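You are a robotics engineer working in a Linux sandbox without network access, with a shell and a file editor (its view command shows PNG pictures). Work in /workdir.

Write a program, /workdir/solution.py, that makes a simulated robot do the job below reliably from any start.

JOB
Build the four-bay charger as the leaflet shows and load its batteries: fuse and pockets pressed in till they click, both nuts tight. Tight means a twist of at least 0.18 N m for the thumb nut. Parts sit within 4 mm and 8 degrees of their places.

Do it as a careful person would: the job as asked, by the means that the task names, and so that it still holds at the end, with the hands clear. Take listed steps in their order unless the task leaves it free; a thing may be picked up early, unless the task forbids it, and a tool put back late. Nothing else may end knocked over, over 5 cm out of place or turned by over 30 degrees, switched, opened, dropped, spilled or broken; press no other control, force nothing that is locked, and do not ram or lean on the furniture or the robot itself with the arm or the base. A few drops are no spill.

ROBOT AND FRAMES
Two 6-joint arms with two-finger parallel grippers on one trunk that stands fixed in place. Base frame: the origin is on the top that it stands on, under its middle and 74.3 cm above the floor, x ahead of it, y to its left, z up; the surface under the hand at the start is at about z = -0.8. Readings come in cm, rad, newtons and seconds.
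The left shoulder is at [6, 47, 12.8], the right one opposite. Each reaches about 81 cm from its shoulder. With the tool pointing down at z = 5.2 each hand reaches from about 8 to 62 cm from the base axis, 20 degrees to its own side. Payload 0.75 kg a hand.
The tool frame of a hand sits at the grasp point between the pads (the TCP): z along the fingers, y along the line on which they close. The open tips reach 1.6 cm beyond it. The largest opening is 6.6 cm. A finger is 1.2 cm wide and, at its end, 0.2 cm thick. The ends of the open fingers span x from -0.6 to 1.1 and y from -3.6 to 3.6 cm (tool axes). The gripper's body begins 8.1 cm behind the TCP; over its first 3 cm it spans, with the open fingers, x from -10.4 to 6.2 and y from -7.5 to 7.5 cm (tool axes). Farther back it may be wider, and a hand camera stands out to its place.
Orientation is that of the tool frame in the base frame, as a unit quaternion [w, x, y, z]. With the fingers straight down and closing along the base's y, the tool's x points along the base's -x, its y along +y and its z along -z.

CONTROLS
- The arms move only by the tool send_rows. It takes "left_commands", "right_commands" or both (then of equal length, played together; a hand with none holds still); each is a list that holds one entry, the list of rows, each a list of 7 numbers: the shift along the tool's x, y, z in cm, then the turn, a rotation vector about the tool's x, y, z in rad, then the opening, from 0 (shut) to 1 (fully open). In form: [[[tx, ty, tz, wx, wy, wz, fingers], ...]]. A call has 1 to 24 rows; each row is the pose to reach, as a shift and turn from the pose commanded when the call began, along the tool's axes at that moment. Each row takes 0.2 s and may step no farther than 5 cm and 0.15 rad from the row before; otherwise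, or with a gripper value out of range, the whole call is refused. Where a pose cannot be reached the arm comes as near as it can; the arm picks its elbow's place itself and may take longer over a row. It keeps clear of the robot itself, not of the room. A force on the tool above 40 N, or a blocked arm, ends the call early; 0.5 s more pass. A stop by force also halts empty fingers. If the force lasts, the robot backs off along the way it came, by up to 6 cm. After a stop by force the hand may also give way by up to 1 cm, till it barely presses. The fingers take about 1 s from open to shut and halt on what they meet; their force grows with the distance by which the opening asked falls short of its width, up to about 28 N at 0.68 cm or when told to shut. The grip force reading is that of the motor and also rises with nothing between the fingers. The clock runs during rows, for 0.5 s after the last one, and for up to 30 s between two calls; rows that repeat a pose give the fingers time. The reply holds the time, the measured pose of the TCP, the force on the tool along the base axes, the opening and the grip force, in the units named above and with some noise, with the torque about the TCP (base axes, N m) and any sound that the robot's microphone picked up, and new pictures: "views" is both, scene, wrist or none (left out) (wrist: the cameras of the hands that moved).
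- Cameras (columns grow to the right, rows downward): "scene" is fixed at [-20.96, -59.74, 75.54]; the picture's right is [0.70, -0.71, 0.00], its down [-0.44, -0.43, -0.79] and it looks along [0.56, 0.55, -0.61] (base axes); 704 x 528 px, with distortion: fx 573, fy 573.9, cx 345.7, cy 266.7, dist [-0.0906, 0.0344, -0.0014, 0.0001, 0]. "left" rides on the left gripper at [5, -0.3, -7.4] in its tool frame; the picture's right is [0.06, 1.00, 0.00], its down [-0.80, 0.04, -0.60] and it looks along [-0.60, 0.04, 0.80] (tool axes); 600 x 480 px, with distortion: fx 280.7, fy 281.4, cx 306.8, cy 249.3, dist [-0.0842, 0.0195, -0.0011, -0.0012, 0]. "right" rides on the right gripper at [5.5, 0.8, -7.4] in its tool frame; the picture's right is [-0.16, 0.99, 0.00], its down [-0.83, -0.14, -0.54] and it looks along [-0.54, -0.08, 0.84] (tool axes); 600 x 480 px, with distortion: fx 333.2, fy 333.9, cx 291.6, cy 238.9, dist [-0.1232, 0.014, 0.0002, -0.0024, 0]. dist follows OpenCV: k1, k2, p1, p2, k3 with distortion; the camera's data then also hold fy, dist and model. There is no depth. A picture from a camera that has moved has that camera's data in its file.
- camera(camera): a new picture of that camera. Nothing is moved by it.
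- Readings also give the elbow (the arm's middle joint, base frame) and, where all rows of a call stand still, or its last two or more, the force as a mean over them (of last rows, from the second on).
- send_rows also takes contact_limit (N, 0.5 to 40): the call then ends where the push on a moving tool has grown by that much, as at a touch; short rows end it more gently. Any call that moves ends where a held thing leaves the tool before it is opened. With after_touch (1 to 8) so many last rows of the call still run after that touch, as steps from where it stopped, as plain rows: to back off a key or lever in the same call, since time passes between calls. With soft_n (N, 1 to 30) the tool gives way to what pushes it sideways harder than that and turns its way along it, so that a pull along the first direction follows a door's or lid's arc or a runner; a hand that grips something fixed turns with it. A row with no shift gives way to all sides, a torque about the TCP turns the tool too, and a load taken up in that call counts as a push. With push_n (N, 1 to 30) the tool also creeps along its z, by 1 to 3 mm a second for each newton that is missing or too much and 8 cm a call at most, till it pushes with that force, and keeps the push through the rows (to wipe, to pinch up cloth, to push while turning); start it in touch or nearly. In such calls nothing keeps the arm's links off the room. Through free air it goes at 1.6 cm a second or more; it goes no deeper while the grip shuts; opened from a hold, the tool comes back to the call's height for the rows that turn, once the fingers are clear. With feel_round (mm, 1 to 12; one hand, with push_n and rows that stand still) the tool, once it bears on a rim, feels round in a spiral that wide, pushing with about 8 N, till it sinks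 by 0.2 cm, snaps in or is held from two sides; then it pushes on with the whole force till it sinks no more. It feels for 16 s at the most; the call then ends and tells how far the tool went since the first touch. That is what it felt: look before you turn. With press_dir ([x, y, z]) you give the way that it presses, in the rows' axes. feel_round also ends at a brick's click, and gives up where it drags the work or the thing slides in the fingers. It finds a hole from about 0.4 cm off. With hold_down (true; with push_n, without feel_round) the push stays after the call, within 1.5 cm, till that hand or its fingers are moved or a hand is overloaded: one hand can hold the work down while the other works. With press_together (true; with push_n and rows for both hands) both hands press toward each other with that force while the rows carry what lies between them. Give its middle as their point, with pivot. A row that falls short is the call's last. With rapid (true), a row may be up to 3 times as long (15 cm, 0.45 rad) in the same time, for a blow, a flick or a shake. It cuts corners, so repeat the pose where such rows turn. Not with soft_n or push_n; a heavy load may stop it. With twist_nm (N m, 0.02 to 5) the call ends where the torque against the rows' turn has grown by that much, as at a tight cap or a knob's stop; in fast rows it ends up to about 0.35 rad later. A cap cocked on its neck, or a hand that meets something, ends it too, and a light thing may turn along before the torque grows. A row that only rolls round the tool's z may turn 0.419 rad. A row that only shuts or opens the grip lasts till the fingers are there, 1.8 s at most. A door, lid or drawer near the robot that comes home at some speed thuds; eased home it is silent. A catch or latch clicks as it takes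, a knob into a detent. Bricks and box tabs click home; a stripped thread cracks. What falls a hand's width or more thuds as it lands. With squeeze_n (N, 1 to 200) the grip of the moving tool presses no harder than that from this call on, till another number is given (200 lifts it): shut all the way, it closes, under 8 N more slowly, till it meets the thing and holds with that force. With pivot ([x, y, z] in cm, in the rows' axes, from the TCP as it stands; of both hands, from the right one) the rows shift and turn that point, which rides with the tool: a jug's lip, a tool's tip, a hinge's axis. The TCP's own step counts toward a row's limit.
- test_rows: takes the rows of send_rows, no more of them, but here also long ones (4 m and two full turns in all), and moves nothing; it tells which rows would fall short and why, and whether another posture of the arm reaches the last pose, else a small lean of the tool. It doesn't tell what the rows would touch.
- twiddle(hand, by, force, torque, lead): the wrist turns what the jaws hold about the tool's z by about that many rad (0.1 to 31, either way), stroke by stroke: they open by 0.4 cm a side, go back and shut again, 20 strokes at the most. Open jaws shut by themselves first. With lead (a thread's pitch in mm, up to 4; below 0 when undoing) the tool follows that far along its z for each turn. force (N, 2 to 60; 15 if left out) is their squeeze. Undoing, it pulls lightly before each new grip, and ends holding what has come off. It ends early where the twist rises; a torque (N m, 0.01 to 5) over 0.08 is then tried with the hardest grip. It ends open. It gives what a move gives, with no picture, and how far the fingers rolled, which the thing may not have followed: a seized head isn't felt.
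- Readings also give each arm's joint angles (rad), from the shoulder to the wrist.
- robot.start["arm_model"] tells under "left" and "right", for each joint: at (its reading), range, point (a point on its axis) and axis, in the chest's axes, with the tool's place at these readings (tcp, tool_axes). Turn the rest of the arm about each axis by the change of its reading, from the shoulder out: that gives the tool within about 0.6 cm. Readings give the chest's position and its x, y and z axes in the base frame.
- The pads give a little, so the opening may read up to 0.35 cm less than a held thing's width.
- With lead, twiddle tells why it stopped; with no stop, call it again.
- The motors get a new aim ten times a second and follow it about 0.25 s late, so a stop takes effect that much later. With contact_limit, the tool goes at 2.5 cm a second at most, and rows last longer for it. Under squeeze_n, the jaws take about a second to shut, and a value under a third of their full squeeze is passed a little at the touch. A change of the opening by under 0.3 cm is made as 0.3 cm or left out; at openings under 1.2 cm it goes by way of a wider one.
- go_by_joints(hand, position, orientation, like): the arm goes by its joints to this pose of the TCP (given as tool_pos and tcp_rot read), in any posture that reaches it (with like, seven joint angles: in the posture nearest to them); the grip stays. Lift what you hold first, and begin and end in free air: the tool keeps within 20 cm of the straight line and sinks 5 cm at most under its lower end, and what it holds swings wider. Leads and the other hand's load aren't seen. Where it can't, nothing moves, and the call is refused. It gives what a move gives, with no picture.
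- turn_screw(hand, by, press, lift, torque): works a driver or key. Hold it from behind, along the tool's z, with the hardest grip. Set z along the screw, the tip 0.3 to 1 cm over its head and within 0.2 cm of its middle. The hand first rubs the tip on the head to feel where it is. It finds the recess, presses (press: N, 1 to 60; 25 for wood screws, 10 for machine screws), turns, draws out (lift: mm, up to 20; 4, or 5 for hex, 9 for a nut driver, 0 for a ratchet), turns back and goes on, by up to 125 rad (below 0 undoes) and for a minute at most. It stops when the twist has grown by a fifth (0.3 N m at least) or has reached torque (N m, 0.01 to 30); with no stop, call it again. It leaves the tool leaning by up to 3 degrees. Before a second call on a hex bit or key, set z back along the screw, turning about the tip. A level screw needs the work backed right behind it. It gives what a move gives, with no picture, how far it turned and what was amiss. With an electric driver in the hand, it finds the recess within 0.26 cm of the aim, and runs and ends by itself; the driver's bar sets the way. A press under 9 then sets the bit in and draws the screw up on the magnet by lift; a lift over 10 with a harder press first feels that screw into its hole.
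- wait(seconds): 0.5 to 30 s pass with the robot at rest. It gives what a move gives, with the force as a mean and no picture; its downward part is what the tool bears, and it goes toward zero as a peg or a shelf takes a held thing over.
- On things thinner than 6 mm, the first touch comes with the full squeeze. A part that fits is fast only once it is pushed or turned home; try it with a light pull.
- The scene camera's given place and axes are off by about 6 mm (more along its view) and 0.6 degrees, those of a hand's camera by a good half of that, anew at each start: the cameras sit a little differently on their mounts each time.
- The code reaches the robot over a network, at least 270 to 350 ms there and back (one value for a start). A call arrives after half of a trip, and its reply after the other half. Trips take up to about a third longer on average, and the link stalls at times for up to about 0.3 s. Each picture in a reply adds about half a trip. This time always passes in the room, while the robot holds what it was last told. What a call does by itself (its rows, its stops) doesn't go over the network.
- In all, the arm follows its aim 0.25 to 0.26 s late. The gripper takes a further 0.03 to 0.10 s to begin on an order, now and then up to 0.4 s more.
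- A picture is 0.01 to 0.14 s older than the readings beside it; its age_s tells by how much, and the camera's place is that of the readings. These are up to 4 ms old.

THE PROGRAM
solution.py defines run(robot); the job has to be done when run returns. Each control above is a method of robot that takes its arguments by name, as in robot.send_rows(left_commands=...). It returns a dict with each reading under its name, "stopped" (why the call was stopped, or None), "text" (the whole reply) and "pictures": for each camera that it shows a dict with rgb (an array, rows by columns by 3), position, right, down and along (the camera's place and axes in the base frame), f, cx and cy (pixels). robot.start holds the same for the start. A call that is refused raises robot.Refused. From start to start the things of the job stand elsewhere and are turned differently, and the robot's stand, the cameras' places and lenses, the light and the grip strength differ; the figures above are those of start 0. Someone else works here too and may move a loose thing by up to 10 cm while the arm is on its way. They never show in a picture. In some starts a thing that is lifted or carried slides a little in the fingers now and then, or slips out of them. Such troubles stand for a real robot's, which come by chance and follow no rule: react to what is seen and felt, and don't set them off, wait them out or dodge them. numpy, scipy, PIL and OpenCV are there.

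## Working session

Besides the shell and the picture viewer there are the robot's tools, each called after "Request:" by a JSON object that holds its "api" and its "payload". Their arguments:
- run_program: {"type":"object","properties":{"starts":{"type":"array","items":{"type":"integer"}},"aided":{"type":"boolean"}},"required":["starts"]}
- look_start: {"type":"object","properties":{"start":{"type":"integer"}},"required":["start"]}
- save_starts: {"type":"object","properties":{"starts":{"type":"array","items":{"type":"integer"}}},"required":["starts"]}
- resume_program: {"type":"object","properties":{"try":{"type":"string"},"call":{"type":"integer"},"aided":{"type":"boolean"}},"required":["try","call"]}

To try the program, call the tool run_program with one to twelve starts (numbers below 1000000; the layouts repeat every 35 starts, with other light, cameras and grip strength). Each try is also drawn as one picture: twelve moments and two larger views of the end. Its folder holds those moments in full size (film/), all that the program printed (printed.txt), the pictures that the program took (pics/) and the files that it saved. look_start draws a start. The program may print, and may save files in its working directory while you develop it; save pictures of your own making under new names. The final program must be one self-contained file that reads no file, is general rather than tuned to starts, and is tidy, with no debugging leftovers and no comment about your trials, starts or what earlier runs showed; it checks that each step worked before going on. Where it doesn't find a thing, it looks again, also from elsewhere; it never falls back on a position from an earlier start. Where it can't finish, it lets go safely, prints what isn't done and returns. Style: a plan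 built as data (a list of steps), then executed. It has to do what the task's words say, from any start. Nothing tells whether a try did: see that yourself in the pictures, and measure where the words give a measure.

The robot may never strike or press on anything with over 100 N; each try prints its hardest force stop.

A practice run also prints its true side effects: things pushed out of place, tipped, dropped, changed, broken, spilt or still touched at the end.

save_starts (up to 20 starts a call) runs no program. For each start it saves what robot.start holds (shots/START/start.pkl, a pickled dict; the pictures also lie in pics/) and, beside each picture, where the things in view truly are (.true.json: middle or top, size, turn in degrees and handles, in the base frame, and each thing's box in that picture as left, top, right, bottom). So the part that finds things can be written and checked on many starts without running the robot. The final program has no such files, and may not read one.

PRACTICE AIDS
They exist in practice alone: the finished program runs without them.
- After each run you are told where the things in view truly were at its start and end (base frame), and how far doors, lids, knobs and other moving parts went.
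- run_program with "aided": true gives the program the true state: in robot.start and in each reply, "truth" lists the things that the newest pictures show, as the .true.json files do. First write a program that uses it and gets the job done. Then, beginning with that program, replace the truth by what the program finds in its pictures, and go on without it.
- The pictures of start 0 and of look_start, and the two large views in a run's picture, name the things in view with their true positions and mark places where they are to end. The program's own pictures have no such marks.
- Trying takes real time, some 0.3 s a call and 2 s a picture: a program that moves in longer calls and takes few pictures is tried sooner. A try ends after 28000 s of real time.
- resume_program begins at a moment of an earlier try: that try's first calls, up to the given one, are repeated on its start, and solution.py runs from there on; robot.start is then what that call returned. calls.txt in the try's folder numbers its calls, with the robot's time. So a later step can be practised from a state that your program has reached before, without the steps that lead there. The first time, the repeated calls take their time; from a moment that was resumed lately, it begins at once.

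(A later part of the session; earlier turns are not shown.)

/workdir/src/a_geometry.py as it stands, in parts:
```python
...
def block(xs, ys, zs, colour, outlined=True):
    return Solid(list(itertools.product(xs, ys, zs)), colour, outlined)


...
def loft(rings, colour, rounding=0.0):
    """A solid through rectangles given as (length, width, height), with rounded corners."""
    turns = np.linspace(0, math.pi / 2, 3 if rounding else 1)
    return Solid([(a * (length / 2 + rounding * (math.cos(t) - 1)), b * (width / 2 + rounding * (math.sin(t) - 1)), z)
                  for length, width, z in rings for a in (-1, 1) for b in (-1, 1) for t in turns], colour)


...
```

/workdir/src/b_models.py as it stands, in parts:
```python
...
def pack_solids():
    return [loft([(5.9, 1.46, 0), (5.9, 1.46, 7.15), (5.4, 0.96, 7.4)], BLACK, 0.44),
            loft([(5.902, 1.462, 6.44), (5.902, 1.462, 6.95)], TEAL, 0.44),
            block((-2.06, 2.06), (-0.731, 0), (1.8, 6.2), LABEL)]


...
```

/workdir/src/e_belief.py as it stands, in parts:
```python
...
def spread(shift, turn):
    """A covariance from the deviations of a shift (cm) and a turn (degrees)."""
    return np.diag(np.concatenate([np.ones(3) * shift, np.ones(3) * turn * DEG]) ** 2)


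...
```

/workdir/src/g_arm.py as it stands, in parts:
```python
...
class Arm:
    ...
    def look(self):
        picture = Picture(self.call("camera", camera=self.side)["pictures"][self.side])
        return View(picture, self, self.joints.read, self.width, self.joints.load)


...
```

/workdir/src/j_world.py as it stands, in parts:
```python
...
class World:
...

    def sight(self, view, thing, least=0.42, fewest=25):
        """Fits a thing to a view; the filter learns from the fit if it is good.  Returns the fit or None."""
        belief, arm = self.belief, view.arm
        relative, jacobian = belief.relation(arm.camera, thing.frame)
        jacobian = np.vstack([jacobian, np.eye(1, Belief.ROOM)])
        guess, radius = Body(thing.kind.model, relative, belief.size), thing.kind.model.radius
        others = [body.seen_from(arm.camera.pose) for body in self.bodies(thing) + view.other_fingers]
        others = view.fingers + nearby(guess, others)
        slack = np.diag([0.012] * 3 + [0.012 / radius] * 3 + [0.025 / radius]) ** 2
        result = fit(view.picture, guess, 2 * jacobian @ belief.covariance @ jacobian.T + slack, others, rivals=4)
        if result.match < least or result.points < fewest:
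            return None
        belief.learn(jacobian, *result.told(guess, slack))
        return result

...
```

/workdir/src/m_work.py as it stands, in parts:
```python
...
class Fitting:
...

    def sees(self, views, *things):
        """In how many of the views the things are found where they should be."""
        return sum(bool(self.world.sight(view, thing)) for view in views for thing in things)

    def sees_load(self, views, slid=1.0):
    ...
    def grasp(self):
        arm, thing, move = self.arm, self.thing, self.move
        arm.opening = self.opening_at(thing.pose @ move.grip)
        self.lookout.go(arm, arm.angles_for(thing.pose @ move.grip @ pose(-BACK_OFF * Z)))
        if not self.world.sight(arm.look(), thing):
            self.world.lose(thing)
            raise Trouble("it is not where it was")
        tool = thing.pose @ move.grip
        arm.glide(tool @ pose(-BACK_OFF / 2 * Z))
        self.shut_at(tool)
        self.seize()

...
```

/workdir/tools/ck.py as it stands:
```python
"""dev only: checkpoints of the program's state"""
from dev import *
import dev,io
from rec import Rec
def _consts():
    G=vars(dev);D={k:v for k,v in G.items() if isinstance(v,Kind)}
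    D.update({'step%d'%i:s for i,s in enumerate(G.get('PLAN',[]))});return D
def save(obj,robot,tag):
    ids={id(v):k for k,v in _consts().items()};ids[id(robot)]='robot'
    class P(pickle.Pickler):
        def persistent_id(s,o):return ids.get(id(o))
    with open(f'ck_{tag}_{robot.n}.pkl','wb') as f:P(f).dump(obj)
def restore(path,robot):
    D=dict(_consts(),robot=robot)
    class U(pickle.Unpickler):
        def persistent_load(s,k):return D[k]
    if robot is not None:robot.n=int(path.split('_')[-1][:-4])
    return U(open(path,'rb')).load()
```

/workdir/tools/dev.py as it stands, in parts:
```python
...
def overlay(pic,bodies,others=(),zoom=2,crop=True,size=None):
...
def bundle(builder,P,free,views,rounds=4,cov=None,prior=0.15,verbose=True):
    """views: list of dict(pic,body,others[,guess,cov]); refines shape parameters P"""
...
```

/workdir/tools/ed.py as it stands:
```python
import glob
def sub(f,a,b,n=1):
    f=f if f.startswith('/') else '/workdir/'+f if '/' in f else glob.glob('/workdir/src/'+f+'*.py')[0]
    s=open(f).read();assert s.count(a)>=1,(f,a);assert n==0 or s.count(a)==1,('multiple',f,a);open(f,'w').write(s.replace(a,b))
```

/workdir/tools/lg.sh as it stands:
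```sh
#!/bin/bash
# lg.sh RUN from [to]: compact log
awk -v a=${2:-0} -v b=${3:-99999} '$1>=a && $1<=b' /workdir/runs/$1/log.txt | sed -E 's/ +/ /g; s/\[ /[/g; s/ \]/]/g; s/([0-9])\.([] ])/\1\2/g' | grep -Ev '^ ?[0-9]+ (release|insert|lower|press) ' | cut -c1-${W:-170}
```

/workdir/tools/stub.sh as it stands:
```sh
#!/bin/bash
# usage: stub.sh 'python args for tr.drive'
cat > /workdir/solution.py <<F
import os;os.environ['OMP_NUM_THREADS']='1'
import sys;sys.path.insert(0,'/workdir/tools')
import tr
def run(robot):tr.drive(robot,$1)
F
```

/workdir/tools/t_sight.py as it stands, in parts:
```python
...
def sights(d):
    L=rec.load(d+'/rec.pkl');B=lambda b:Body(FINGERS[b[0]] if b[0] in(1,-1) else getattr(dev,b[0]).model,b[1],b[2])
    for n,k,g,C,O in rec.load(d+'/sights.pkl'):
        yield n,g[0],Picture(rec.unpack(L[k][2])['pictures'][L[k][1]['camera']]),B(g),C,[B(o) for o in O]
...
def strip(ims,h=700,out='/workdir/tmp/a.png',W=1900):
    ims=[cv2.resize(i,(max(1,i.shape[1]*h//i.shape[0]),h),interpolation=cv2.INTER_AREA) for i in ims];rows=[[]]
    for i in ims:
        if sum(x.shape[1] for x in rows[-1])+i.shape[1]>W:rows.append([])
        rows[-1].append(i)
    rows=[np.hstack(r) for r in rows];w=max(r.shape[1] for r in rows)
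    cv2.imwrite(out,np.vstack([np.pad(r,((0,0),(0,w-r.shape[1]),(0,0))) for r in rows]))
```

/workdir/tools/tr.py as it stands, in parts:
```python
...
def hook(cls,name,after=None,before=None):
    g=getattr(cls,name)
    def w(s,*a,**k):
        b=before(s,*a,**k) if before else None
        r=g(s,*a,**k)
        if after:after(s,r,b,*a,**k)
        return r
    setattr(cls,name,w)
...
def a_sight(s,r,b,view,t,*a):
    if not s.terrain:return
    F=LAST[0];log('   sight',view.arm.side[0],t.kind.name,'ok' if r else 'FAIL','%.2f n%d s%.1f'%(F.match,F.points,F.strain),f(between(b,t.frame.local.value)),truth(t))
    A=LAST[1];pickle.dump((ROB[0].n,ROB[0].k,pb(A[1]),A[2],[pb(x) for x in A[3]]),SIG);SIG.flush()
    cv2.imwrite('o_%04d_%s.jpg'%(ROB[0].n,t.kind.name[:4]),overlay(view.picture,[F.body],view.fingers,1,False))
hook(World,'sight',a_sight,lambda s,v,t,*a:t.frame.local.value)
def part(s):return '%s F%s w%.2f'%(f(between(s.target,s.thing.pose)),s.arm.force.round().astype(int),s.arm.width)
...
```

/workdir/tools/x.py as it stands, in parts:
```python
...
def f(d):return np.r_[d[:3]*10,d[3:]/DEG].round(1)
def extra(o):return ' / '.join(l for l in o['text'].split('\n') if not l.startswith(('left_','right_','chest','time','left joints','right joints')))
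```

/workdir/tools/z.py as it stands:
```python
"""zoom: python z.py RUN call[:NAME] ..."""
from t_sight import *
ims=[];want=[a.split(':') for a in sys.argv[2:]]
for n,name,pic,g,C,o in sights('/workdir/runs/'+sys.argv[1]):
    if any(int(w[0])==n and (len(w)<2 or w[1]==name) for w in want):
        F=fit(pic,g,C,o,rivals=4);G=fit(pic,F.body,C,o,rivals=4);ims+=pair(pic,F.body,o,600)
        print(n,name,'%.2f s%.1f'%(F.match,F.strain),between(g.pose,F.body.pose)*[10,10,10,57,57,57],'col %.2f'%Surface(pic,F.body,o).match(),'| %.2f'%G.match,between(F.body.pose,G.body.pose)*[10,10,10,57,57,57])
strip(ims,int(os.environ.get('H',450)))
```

View /workdir/runs/034_start10/film.png

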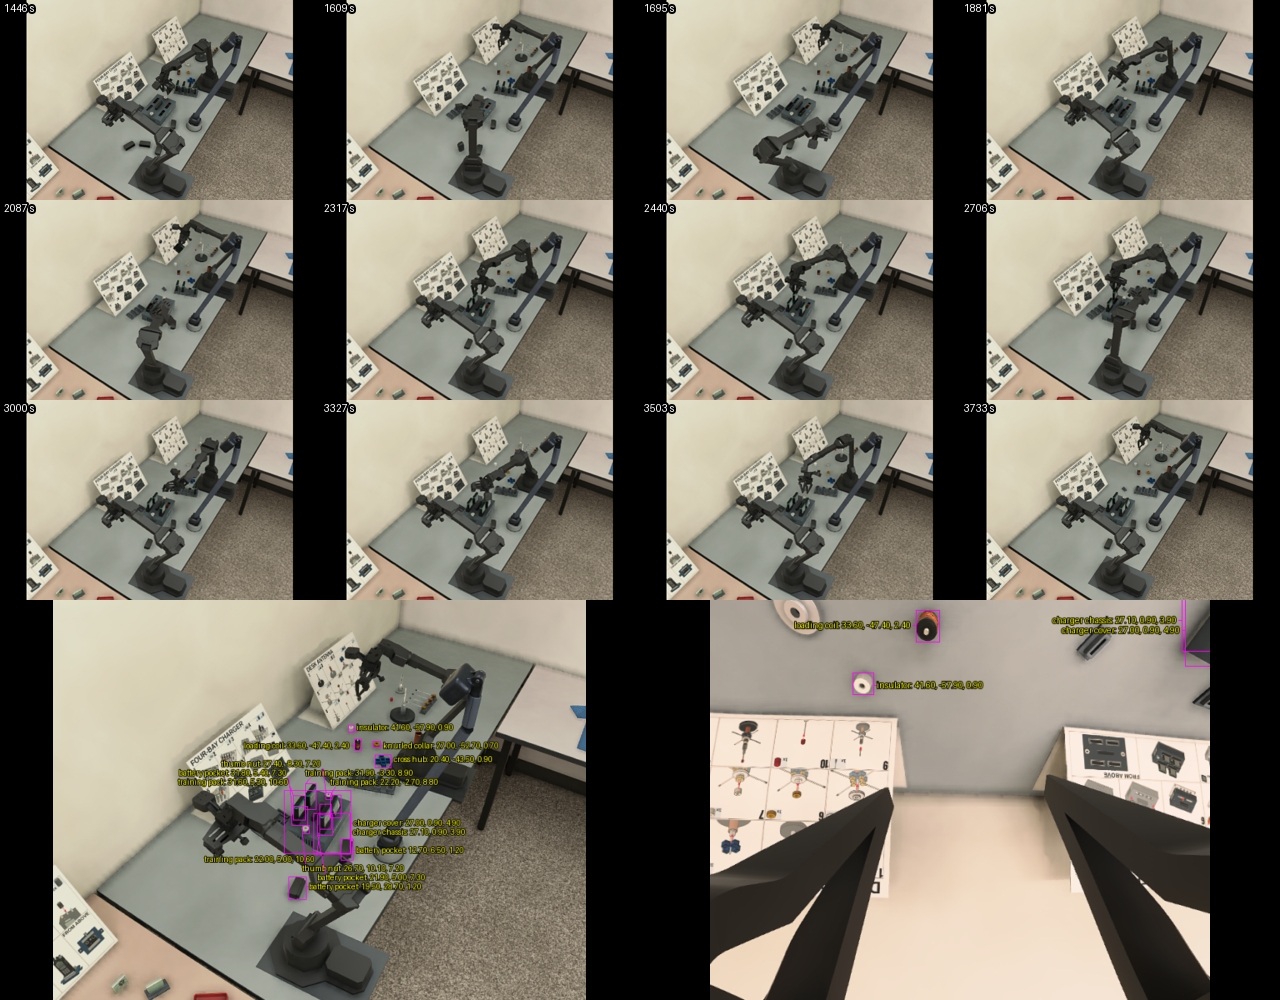

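```bash
cd /workdir/tools && python - <<'F'
from ed import *
sub('tools/x.py',"'left joints','right joints')","'left joints','right joints','stops so far')")
F
H=420 OMP_NUM_THREADS=1 python z.py 034_start10 1099:COVER 1070:COVER 1097:PACK 1099:PACK
```

```text
1070 COVER 0.45 s1.1 [ 0.12 -0.41 -0.05  0.03 -0.1  -0.22] col 0.57 | 0.46 [ 0.01  0.06  0.    0.03  0.04 -0.06]
1097 PACK 0.54 s2.1 [-8.56  0.06  1.85 -0.01  5.78  0.13] col 0.64 | 0.54 [ 0.06  0.06  0.04  0.07 -0.02 -0.08]
1099 COVER 0.38 s1.5 [ 0.85  0.6   0.57  0.05 -0.13 -0.05] col 0.61 | 0.38 [ 0.02  0.21  0.    0.03 -0.04 -0.11]
1099 PACK 0.70 s2.3 [ 1.32 -1.37 -0.24  0.11  0.22 -0.05] col 0.64 | 0.71 [ 0.07 -0.12 -0.21  0.26  0.19  0.06]
```

View /workdir/tmp/a.png

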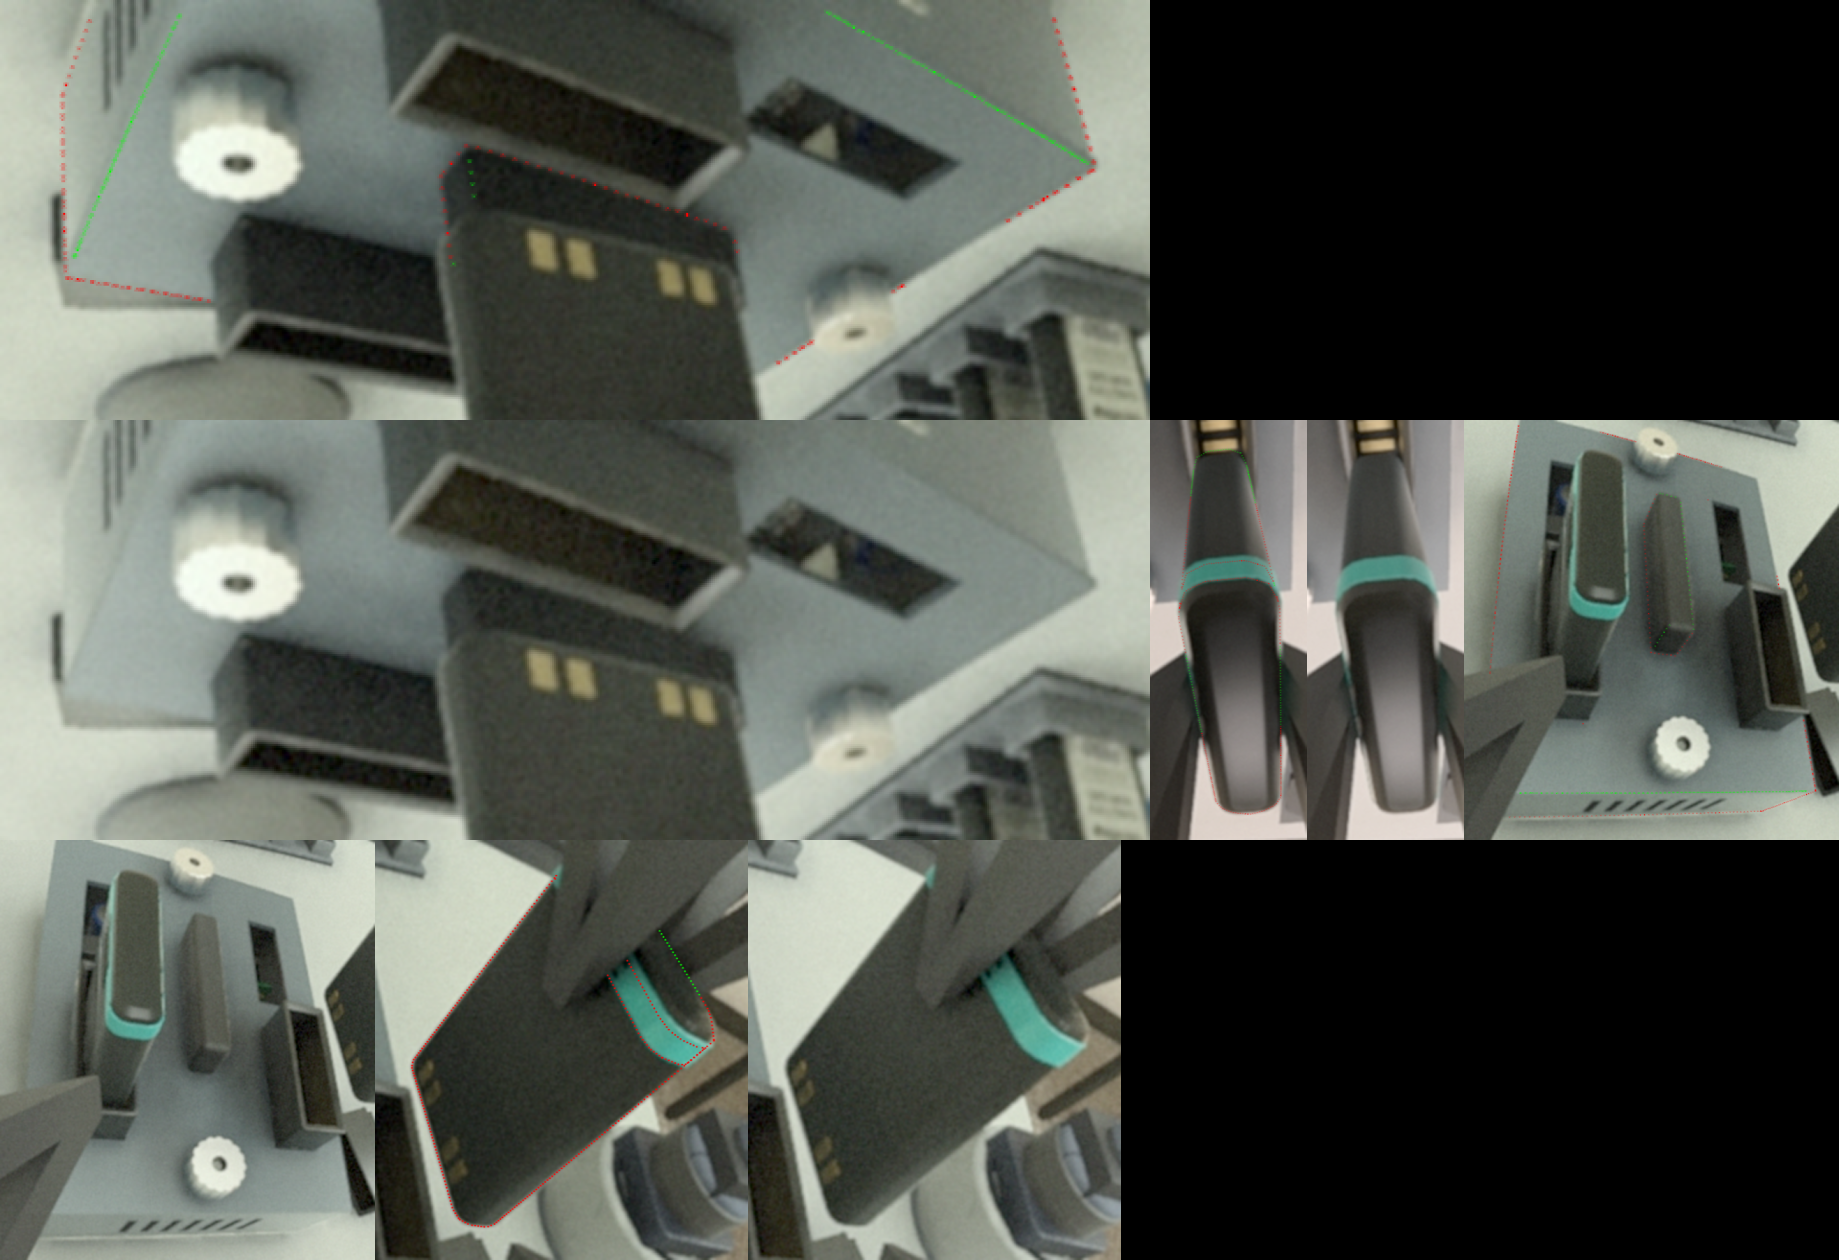

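```bash
cd /workdir/tools && cat > q.py <<'F'
from t_sight import *
V=[]
for n,name,pic,g,C,o in sights('/workdir/runs/034_start10'):
    if name=='PACK' and n<1122:
        F=fit(pic,g,C,o,rivals=4);V.append(dict(pic=pic,body=F.body,others=o,n=n))
def b(P):
    return [loft([(P['L'], 1.46, 0), (P['L'], 1.46, P['H']-.2), (P['L']-.4, 1.06, P['H'])], BLACK, 0.44),
            loft([(P['L']+P['p'], 1.46+P['p'], P['b0']), (P['L']+P['p'], 1.46+P['p'], P['b1'])], TEAL, 0.44),
            block((-P['lx'], P['lx']), (-0.731, 0), (P['l0'], P['l1']), LABEL)]
P=dict(L=5.9,H=7.4,p=.05,b0=6.44,b1=7.15,lx=2.06,l0=1.8,l1=6.2)
P=bundle(b,P,['H','p','b0','b1','lx','l0','l1'],V,6,np.pad(spread(.15,1.5),(0,1)))
print([(v['n'],round(v['match'],2)) for v in V])
strip([overlay(v['pic'],[v['body']],v['others'],size=600) for v in V[::2]],400)
F
OMP_NUM_THREADS=1 python q.py
```

```text
round 0 match 0.405 step 0.058
round 1 match 0.427 step 0.019
round 2 match 0.435 step 0.028
round 3 match 0.444 step 0.007
round 4 match 0.451 step 0.006
round 5 match 0.452 step 0.010
H=7.462(25), p=0.144(5), b0=6.500(27), b1=7.234(28), lx=2.060(150), l0=1.800(150), l1=6.200(150)
[(1037, 0.5), (1042, 0.58), (1068, 0.58), (1070, 0.74), (1074, 0.07), (1074, 0.6), (1079, 0.08), (1079, 0.58), (1085, 0.15), (1085, 0.58), (1089, 0.65), (1094, 0.39), (1094, 0.4), (1097, 0.58), (1099, 0.77), (1103, 0.09), (1103, 0.51), (1114, 0.23), (1114, 0.55), (1120, 0.24), (1120, 0.61)]
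```

View /workdir/tmp/a.png

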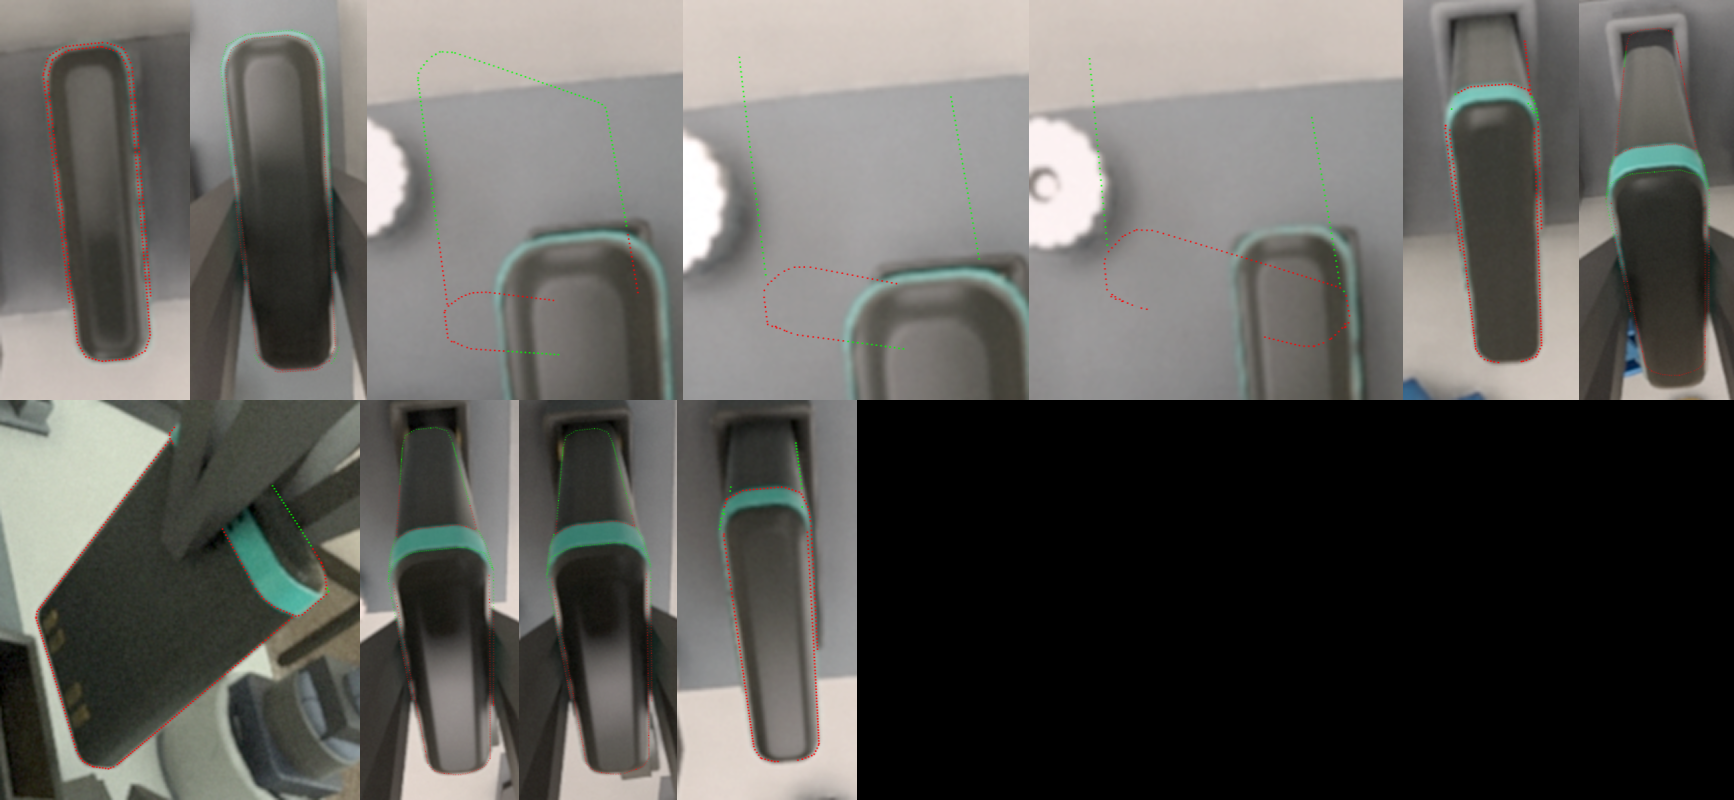

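```bash
cd /workdir/tools && cat > q2.py <<'F'
from t_sight import *
s=''
for n,name,pic,g,C,o in sights('/workdir/runs/034_start10'):
    if name=='PACK' and n<1160:
        F=fit(pic,g,C+np.pad(spread(.05,.5),(0,1)),o,rivals=4)
        if F.match>.3:s+=' %d:%.2f'%(n,F.match)
print(s)
F
export OMP_NUM_THREADS=1; python q2.py; cat > q.py <<'F'
from ed import *
sub('b_','''loft([(5.9, 1.46, 0), (5.9, 1.46, 7.15), (5.4, 0.96, 7.4)], BLACK, 0.44),
            loft([(5.902, 1.462, 6.44), (5.902, 1.462, 6.95)], TEAL, 0.44),''','''loft([(5.9, 1.46, 0), (5.9, 1.46, 7.2), (5.5, 1.06, 7.43)], BLACK, 0.44),
            loft([(5.902, 1.462, 6.42), (5.902, 1.462, 7.17)], TEAL, 0.44),''')
sub('tools/tr.py',"pickle.dump((ROB[0].n,ROB[0].k,","pickle.dump((ROB[0].n,view.k,")
sub('tools/tr.py',"hook(World,'sight',","hook(Arm,'look',lambda s,r,b:setattr(r,'k',ROB[0].k))\nhook(World,'sight',")
sub('tools/tr.py',"'o_%04d_%s.jpg'%(ROB[0].n,t.kind.name[:4])","'o_%04d_%s_%s.jpg'%(ROB[0].n,view.arm.side[0],t.kind.name[:4])")
sub('m_','''    def sees(self, views, *things):
        """In how many of the views the things are found where they should be."""
        return sum(bool(self.world.sight(view, thing)) for view in views for thing in things)
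''','''    def sees(self, views, thing):
        """In how many of the views the thing is found where it should be; the cover's edges are faint."""
        return sum(bool(self.world.sight(view, thing, 0.33 if thing.kind is COVER else 0.42)) for view in views)
''')
sub('m_','if not self.world.sight(arm.look(), thing):','if not self.sees([arm.look()], thing):')
sub('j_','def sight(self, view, thing, least=0.42, fewest=25):','def sight(self, view, thing, least, fewest=25):')
F
python q.py; python q2.py; ./stub.sh "None,99"; python -c "import tr" && rm -f log.txt sights.pkl
```

```text
 1037:0.67 1042:0.73 1068:0.82 1070:0.66 1074:0.79 1079:0.76 1085:0.85 1089:0.65 1094:0.44 1094:0.42 1097:0.53 1099:0.71 1103:0.51 1114:0.47 1120:0.67 1123:0.69 1128:0.52 1131:0.60 1134:0.73 1137:0.57 1148:0.60 1154:0.78
 1037:0.67 1042:0.72 1068:0.82 1070:0.78 1074:0.79 1079:0.80 1085:0.86 1089:0.70 1094:0.49 1094:0.50 1097:0.60 1099:0.74 1103:0.56 1114:0.55 1120:0.75 1123:0.67 1128:0.55 1131:0.67 1134:0.76 1137:0.67 1148:0.73 1154:0.85
```

Request:
{"api": "run_program", "payload": {"starts": [1,2,3,4], "aided": true}}

```text
start 1: the program ran to its end; ended at 2182 s after 1030 calls; force stops 0; side effects: none; picture: runs/035_start1/film.png
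truly, at the start (base frame, cm): charger chassis middle [33.6, 3.1, 3.3], turned -79.0 degrees; power supply middle [51.1, -36.1, 1.2], turned -12.0 degrees; circuit card middle [45.5, 16.1, 2.1], turned 98.0 degrees; circuit card middle [46.1, 12.4, 2.1], turned 98.0 degrees; circuit card middle [46.6, 8.6, 2.1], turned 98.0 degrees; circuit card middle [47.1, 4.9, 2.1], turned 98.0 degrees; cooling fan middle [26.0, -17.2, 1.5], turned -87.0 degrees; capacitor middle [15.0, -17.9, 1.3], turned -157.0 degrees; charger cover middle [39.3, 40.7, 3.5], turned -5.0 degrees; training pack middle [31.7, -24.9, 3.9], turned -99.0 degrees; training pack middle [36.5, -25.6, 3.9], turned 81.0 degrees; training pack middle [41.3, -26.4, 3.9], turned 81.0 degrees; training pack middle [46.0, -27.2, 3.9], turned 81.0 degrees; fuse middle [12.3, -7.3, -0.1], turned 64.0 degrees; thumb nut middle [57.0, -18.2, 0.3], turned 61.0 degrees; thumb nut middle [55.6, -22.2, 0.3], turned -111.0 degrees
truly, at the end (base frame, cm): charger chassis middle [33.4, 3.2, 3.3], turned -79.0 degrees; charger cover middle [33.3, 3.3, 4.3], turned -79.0 degrees; training pack middle [27.7, 6.7, 10.0], turned -79.0 degrees; training pack middle [37.5, 8.5, 10.0], turned -79.0 degrees; training pack middle [38.2, -24.9, 2.5], turned 86.0 degrees; training pack middle [46.0, -27.2, 3.9], turned 81.0 degrees; thumb nut middle [35.1, -5.9, 6.7], turned -22.0 degrees; thumb nut middle [31.6, 12.3, 6.7], turned 173.0 degrees; battery pocket middle [27.7, 6.6, 6.8], turned 101.0 degrees; battery pocket middle [39.0, 0.0, 6.8], turned 101.0 degrees; battery pocket middle [29.3, -1.9, 6.8], turned 101.0 degrees; battery pocket middle [37.4, 8.5, 6.8], turned -79.0 degrees; cross hub middle [34.1, -44.1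, 0.3], turned -67.0 degrees; loading coil middle [46.4, -41.3, 1.8], turned 48.0 degrees; clamp disc middle [34.4, -53.9, 0.1], turned -53.0 degrees; knurled collar middle [44.0, -48.2, 0.1], turned 147.0 degrees
261 The capacitor: it is not where it was.
411 The cover: the left arm finds no clear way.
412 The cover: the left arm finds no clear way.
413 The cover: the left arm finds no clear way.
413 The cover: the left arm finds no clear way.
413 The cover: the left arm finds no clear way.
413 The cover: the left arm finds no clear way.
694 The pocket: it is not to be seen in the fingers.
1009 The pack: it slipped in the fingers.
1027 The pack: no grip brings it to its seat.
1028 The pack: no grip brings it to its seat.
1029 The pack: no grip brings it to its seat.
1029 The pack: no grip brings it to its seat.
1029 The pack: no grip brings it to its seat.
1029 The pack: no grip brings it to its seat.
1029 The pack: no grip brings it to its seat.
1029 The pack: no grip brings it to its seat.
1029 The pack: no grip brings it to its seat.
1029 The pack: no grip brings it to its seat.
1029 The pack: no grip brings it to its seat.
GAVE UP at step 17 the pack could not be fitted
cpu 183

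start 2: the program ran to its end; ended at 2839 s after 1348 calls; force stops 0; side effects: none; picture: runs/035_start2/film.png
truly, at the start (base frame, cm): charger chassis middle [31.0, -2.5, 3.3], turned -85.0 degrees; power supply middle [28.4, 21.5, 1.4], turned 16.0 degrees; circuit card middle [46.3, 6.1, 2.3], turned 110.0 degrees; circuit card middle [47.4, 2.9, 2.3], turned 110.0 degrees; circuit card middle [48.6, -0.3, 2.3], turned 110.0 degrees; circuit card middle [49.8, -3.5, 2.3], turned 110.0 degrees; cooling fan middle [48.2, -23.1, 1.7], turned -13.0 degrees; capacitor middle [55.3, -30.3, 1.5], turned 131.0 degrees; charger cover middle [44.5, 20.0, 3.5], turned -88.0 degrees; training pack middle [23.0, -38.0, 3.9], turned 52.0 degrees; training pack middle [26.4, -40.7, 3.9], turned 52.0 degrees; training pack middle [29.8, -43.4, 3.9], turned 52.0 degrees; training pack middle [33.2, -46.1, 3.9], turned 52.0 degrees; fuse middle [32.5, -18.0, 0.2], turned -31.0 degrees; thumb nut middle [19.8, -7.8, 0.6], turned -159.0 degrees; thumb nut middle [41.1, -47.4, 0.6], turned 138.0 degrees
truly, at the end (base frame, cm): charger chassis middle [31.2, -1.6, 3.3], turned -87.0 degrees; power supply middle [34.5, 1.2, 2.2], turned 93.0 degrees; circuit card middle [28.0, -2.2, 2.5], turned 93.0 degrees; circuit card middle [27.8, 0.8, 2.5], turned 94.0 degrees; charger cover middle [31.1, -1.7, 4.2], turned -87.0 degrees; training pack middle [23.0, -38.0, 3.9], turned 52.0 degrees; training pack middle [26.4, -40.7, 3.9], turned 52.0 degrees; training pack middle [29.8, -43.4, 3.9], turned 52.0 degrees; training pack middle [33.2, -46.1, 3.9], turned 52.0 degrees; fuse middle [28.3, -8.2, 2.2], turned 93.0 degrees; thumb nut middle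 [31.4, 11.3, 1.0], turned -6.0 degrees; thumb nut middle [30.8, 6.7, 6.3], turned 0.0 degrees; battery pocket middle [13.5, -22.3, 0.9], turned -148.0 degrees; battery pocket middle [12.2, 6.7, 0.9], turned -75.0 degrees; battery pocket middle [16.2, 28.4, 0.9], turned 3.0 degrees; battery pocket middle [27.8, 32.8, 0.9], turned -22.0 degrees
442 The nut: it came down on the rim.
484 The nut: the fingers did not get hold of it.
583 The nut: the work is not where it was.
682 The nut: it is not to be found.
739 The nut: it is not to be found.
797 The nut: it is not to be found.
854 The nut: it is not to be found.
907 The nut: it is not to be found.
960 The nut: it is not to be found.
1019 The nut: it is not to be found.
1076 The nut: it is not to be found.
1130 The nut: it is not to be found.
1183 The nut: it is not to be found.
1236 The nut: it is not to be found.
1289 The nut: it is not to be found.
GAVE UP at step 10 the nut could not be fitted
cpu 170

start 3: the program ran to its end; ended at 1900 s after 872 calls; force stops 0; side effects: none; picture: runs/035_start3/film.png
truly, at the start (base frame, cm): charger chassis middle [32.5, 6.0, 3.6], turned -89.0 degrees; power supply middle [13.2, -13.3, 1.5], turned -105.0 degrees; circuit card middle [49.7, 13.4, 2.5], turned 93.0 degrees; circuit card middle [49.9, 9.5, 2.5], turned 93.0 degrees; circuit card middle [50.8, 4.1, 2.5], turned 87.0 degrees; circuit card middle [50.3, 1.8, 2.5], turned 93.0 degrees; cooling fan middle [30.6, 24.7, 1.8], turned 13.0 degrees; capacitor middle [27.9, -15.1, 1.6], turned -35.0 degrees; charger cover middle [43.5, 36.8, 3.8], turned -86.0 degrees; training pack middle [39.9, -22.5, 4.3], turned 86.0 degrees; training pack middle [44.8, -22.9, 4.3], turned 86.0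 degrees; training pack middle [49.8, -23.2, 4.3], turned 86.0 degrees; training pack middle [54.7, -23.5, 4.3], turned 85.0 degrees; fuse middle [13.7, -29.0, 0.2], turned 34.0 degrees; thumb nut middle [42.0, 20.7, 0.5], turned -35.0 degrees; thumb nut middle [13.5, 2.6, 0.5], turned -57.0 degrees
truly, at the end (base frame, cm): charger chassis middle [32.6, 6.2, 3.6], turned -90.0 degrees; power supply middle [36.6, 9.1, 2.4], turned -90.0 degrees; circuit card middle [28.8, 12.6, 2.7], turned 90.0 degrees; circuit card middle [28.8, 9.1, 2.7], turned 90.0 degrees; circuit card middle [28.8, 5.7, 2.7], turned 90.0 degrees; circuit card middle [28.9, 2.2, 2.7], turned 90.0 degrees; cooling fan middle [36.5, 1.9, 2.7], turned -90.0 degrees; charger cover middle [32.7, 6.1, 4.7], turned -90.0 degrees; training pack middle [39.9, -22.5, 4.3], turned 86.0 degrees; training pack middle [44.8, -22.9, 4.3], turned 86.0 degrees; training pack middle [49.8, -23.2, 4.3], turned 86.0 degrees; training pack middle [54.7, -23.5, 4.3], turned 85.0 degrees; thumb nut middle [32.5, 15.6, 7.1], turned 111.0 degrees; thumb nut middle [13.1, 2.3, 0.9], turned 4.0 degrees; battery pocket middle [24.4, 26.2, 0.9], turned 65.0 degrees; battery pocket middle [25.5, 42.7, 0.9], turned 52.0 degrees
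525 The nut: the fingers did not get hold of it.
595 The nut: it is not to be found.
664 The nut: it is not to be found.
729 The nut: it is not to be found.
797 The nut: it is not to be found.
870 The nut: no grip brings it to its seat.
870 The nut: no grip brings it to its seat.
870 The nut: no grip brings it to its seat.
870 The nut: no grip brings it to its seat.
870 The nut: no grip brings it to its seat.
870 The nut: no grip brings it to its seat.
870 The nut: no grip brings it to its seat.
GAVE UP at step 10 the nut could not be fitted
cpu 134

start 4: the program ran to its end; ended at 496 s after 234 calls; force stops 0; side effects: none; picture: runs/035_start4/film.png
truly, at the start (base frame, cm): charger chassis middle [25.2, 0.7, 2.8], turned 84.0 degrees; power supply middle [3.2, 27.4, 0.8], turned -136.0 degrees; circuit card middle [43.8, 3.6, 1.7], turned 101.0 degrees; circuit card middle [44.5, 1.5, 1.7], turned 99.0 degrees; circuit card middle [45.2, -3.4, 1.7], turned 101.0 degrees; circuit card middle [45.9, -6.9, 1.7], turned 101.0 degrees; cooling fan middle [40.5, -16.9, 1.1], turned 58.0 degrees; capacitor middle [54.2, -20.8, 0.9], turned -153.0 degrees; charger cover middle [38.4, 27.1, 2.9], turned -116.0 degrees; training pack middle [26.3, -31.9, 3.4], turned -91.0 degrees; training pack middle [30.9, -31.8, 3.4], turned 91.0 degrees; training pack middle [35.4, -31.7, 3.4], turned 91.0 degrees; training pack middle [40.0, -31.6, 3.4], turned 91.0 degrees; fuse middle [26.1, -16.7, -0.4], turned -152.0 degrees; thumb nut middle [37.2, -10.3, -0.1], turned 106.0 degrees; thumb nut middle [20.1, -18.7, -0.1], turned 137.0 degrees
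truly, at the end (base frame, cm): charger chassis middle [25.2, 0.7, 2.8], turned 84.0 degrees; power supply middle [21.3, -1.7, 1.6], turned -97.0 degrees; circuit card middle [28.7, 0.7, 1.9], turned 84.0 degrees; circuit card middle [29.1, 3.8, 1.9], turned 83.0 degrees; circuit card middle [28.4, -2.4, 1.9], turned 84.0 degrees; circuit card middle [28.0, -5.5, 1.9], turned -96.0 degrees; cooling fan middle [40.5, -16.9, 1.1], turned 58.0 degrees; capacitor middle [54.2, -20.8, 0.9], turned -153.0 degrees; charger cover middle [38.4, 27.1, 2.9], turned -116.0 degrees; training pack middle [26.3, -31.9, 3.4], turned -91.0 degrees; training pack middle [30.9, -31.8, 3.4], turned 91.0 degrees; training pack middle [35.4, -31.7, 3.4], turned 91.0 degrees; training pack middle [40.0, -31.6, 3.4], turned 91.0 degrees; fuse middle [26.1, -16.7, -0.4], turned -152.0 degrees; thumb nut middle [37.2, -10.3, -0.1], turned 106.0 degrees; thumb nut middle [20.1, -18.7, -0.1], turned 137.0 degrees
228 The capacitor: no grip brings it to its seat.
228 The capacitor: no grip brings it to its seat.
228 The capacitor: no grip brings it to its seat.
228 The capacitor: no grip brings it to its seat.
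228 The capacitor: no grip brings it to its seat.
228 The capacitor: no grip brings it to its seat.
228 The capacitor: no grip brings it to its seat.
228 The capacitor: no grip brings it to its seat.
228 The capacitor: no grip brings it to its seat.
228 The capacitor: no grip brings it to its seat.
228 The capacitor: no grip brings it to its seat.
228 The capacitor: no grip brings it to its seat.
GAVE UP at step 5 the capacitor could not be fitted
cpu 49
```

```bash
cd /workdir && W=200 tools/lg.sh 035_start1 1000 1029 | head -24; echo; W=140 tools/lg.sh 035_start1 400 432 | grep -v sight; echo;  W=140 tools/lg.sh 035_start1 684 700
```

```text
1003 sight r pack ok 0.81 n251 s0.6 [0.3 0.1 -0.4 0.1 -0.1 -0.5] T[-6 -2 0] t0
1006 grasp [0.8 -0 1.8 0 0.3 -0] w1.52
1008 sight r pack ok 0.80 n135 s0.8 [2.9 -0.4 0.4 -0.4 -1.8 0.4] T[-5 0 -1] t1
1009 >> send_rows stopped in row 5 (right hand): the held thing left the tool; the commanded pose is now the measured one
1009 !! The pack: it slipped in the fingers.
1010 sight r pack FAIL 0.11 n88 s1.1 [0 0 0 0 0 0] 
1010 sight r pack FAIL 0.08 n210 s0.8 [0 0 0 0 0 0] 
1027 search [('pack', 0.36, array([42., -26., 0]), array([0., -1., -0])), ('pack', 0.33, array([41., -24., 2]), array([-1., 0., 0])), ('pack', 0.32, array([57., -11., 0]), array([0., 1., 0]))]
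1027 !! The pack: no grip brings it to its seat.
1028 !! The pack: no grip brings it to its seat.
1029 !! The pack: no grip brings it to its seat.
1029 !! The pack: no grip brings it to its seat.
1029 !! The pack: no grip brings it to its seat.
1029 !! The pack: no grip brings it to its seat.
1029 !! The pack: no grip brings it to its seat.
1029 !! The pack: no grip brings it to its seat.
1029 !! The pack: no grip brings it to its seat.
1029 !! The pack: no grip brings it to its seat.
1029 !! The pack: no grip brings it to its seat.

 402 check [0.8 -0.1 -0.3 -0.2 -3.7 -0] F[1 1 -3] w2.54
 402 STEP 8
 402 CARRY cover left final from [39 40] tilt 0 0 w1.29 cost 3.4
 409 grasp [2.1 -0 1.2 0 0.4 0] w1.44
 411 !! The cover: the left arm finds no clear way.
 412 CARRY cover left final from [38 41] tilt 1 1 w1.44 cost 3.8
 412 !! The cover: the left arm finds no clear way.
 413 CARRY cover left final from [38 41] tilt 2 1 w1.44 cost 5.3
 413 !! The cover: the left arm finds no clear way.
 413 CARRY cover left final from [38 41] tilt 2 1 w1.44 cost 6.8
 413 !! The cover: the left arm finds no clear way.
 413 CARRY cover left final from [38 41] tilt 2 1 w1.44 cost 8.3
 413 !! The cover: the left arm finds no clear way.
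 413 CARRY cover left final from [38 41] tilt 2 1 w1.44 cost 9.8
 413 !! The cover: the left arm finds no clear way.
 413 CARRY cover left final from [38 41] tilt 2 1 w1.44 cost 11.3
 423 settle 4 0.107
 426 settle 1 0.038
 427 dip 0.50 [-0.4 0.2 13.5 0 -0.2 0] F[0 -1 0] w1.44
 428 dip 0.30 [-0.8 0.1 11.4 -0.1 0 0] F[-3 5 -3] w1.44

 685 sight l pocket ok 0.73 n298 s1.5 [0.5 0.4 -0 0.1 -0.5 0.9] 
 688 dip 0.40 
 689 grasp [-3.3 -0 4.4 0 -1 0] w3.39
 691 sight l pocket ok 0.58 n350 s1.0 [-1.2 1.7 0.1 -0.1 0.2 1] 
 694 sight l pocket FAIL 0.24 n344 s1.7 [0 0 0 0 0 0] 
 694 sight l pocket FAIL 0.40 n478 s2.9 [0 0 0 0 0 0] 
 694 !! The pocket: it is not to be seen in the fingers.
 695 CARRY pocket left via [14 29] from [9 30] tilt 45 45 w3.35 cost 9.0
 697 sight l pocket ok 0.60 n347 s2.9 [-0.5 -2.4 0.4 -3.6 1.1 -0.1] 
 700 dip 0.47 [-1.7 -2.7 2.2 -0.9 -0.3 -0.9] F[2 0 18] w3.31
```

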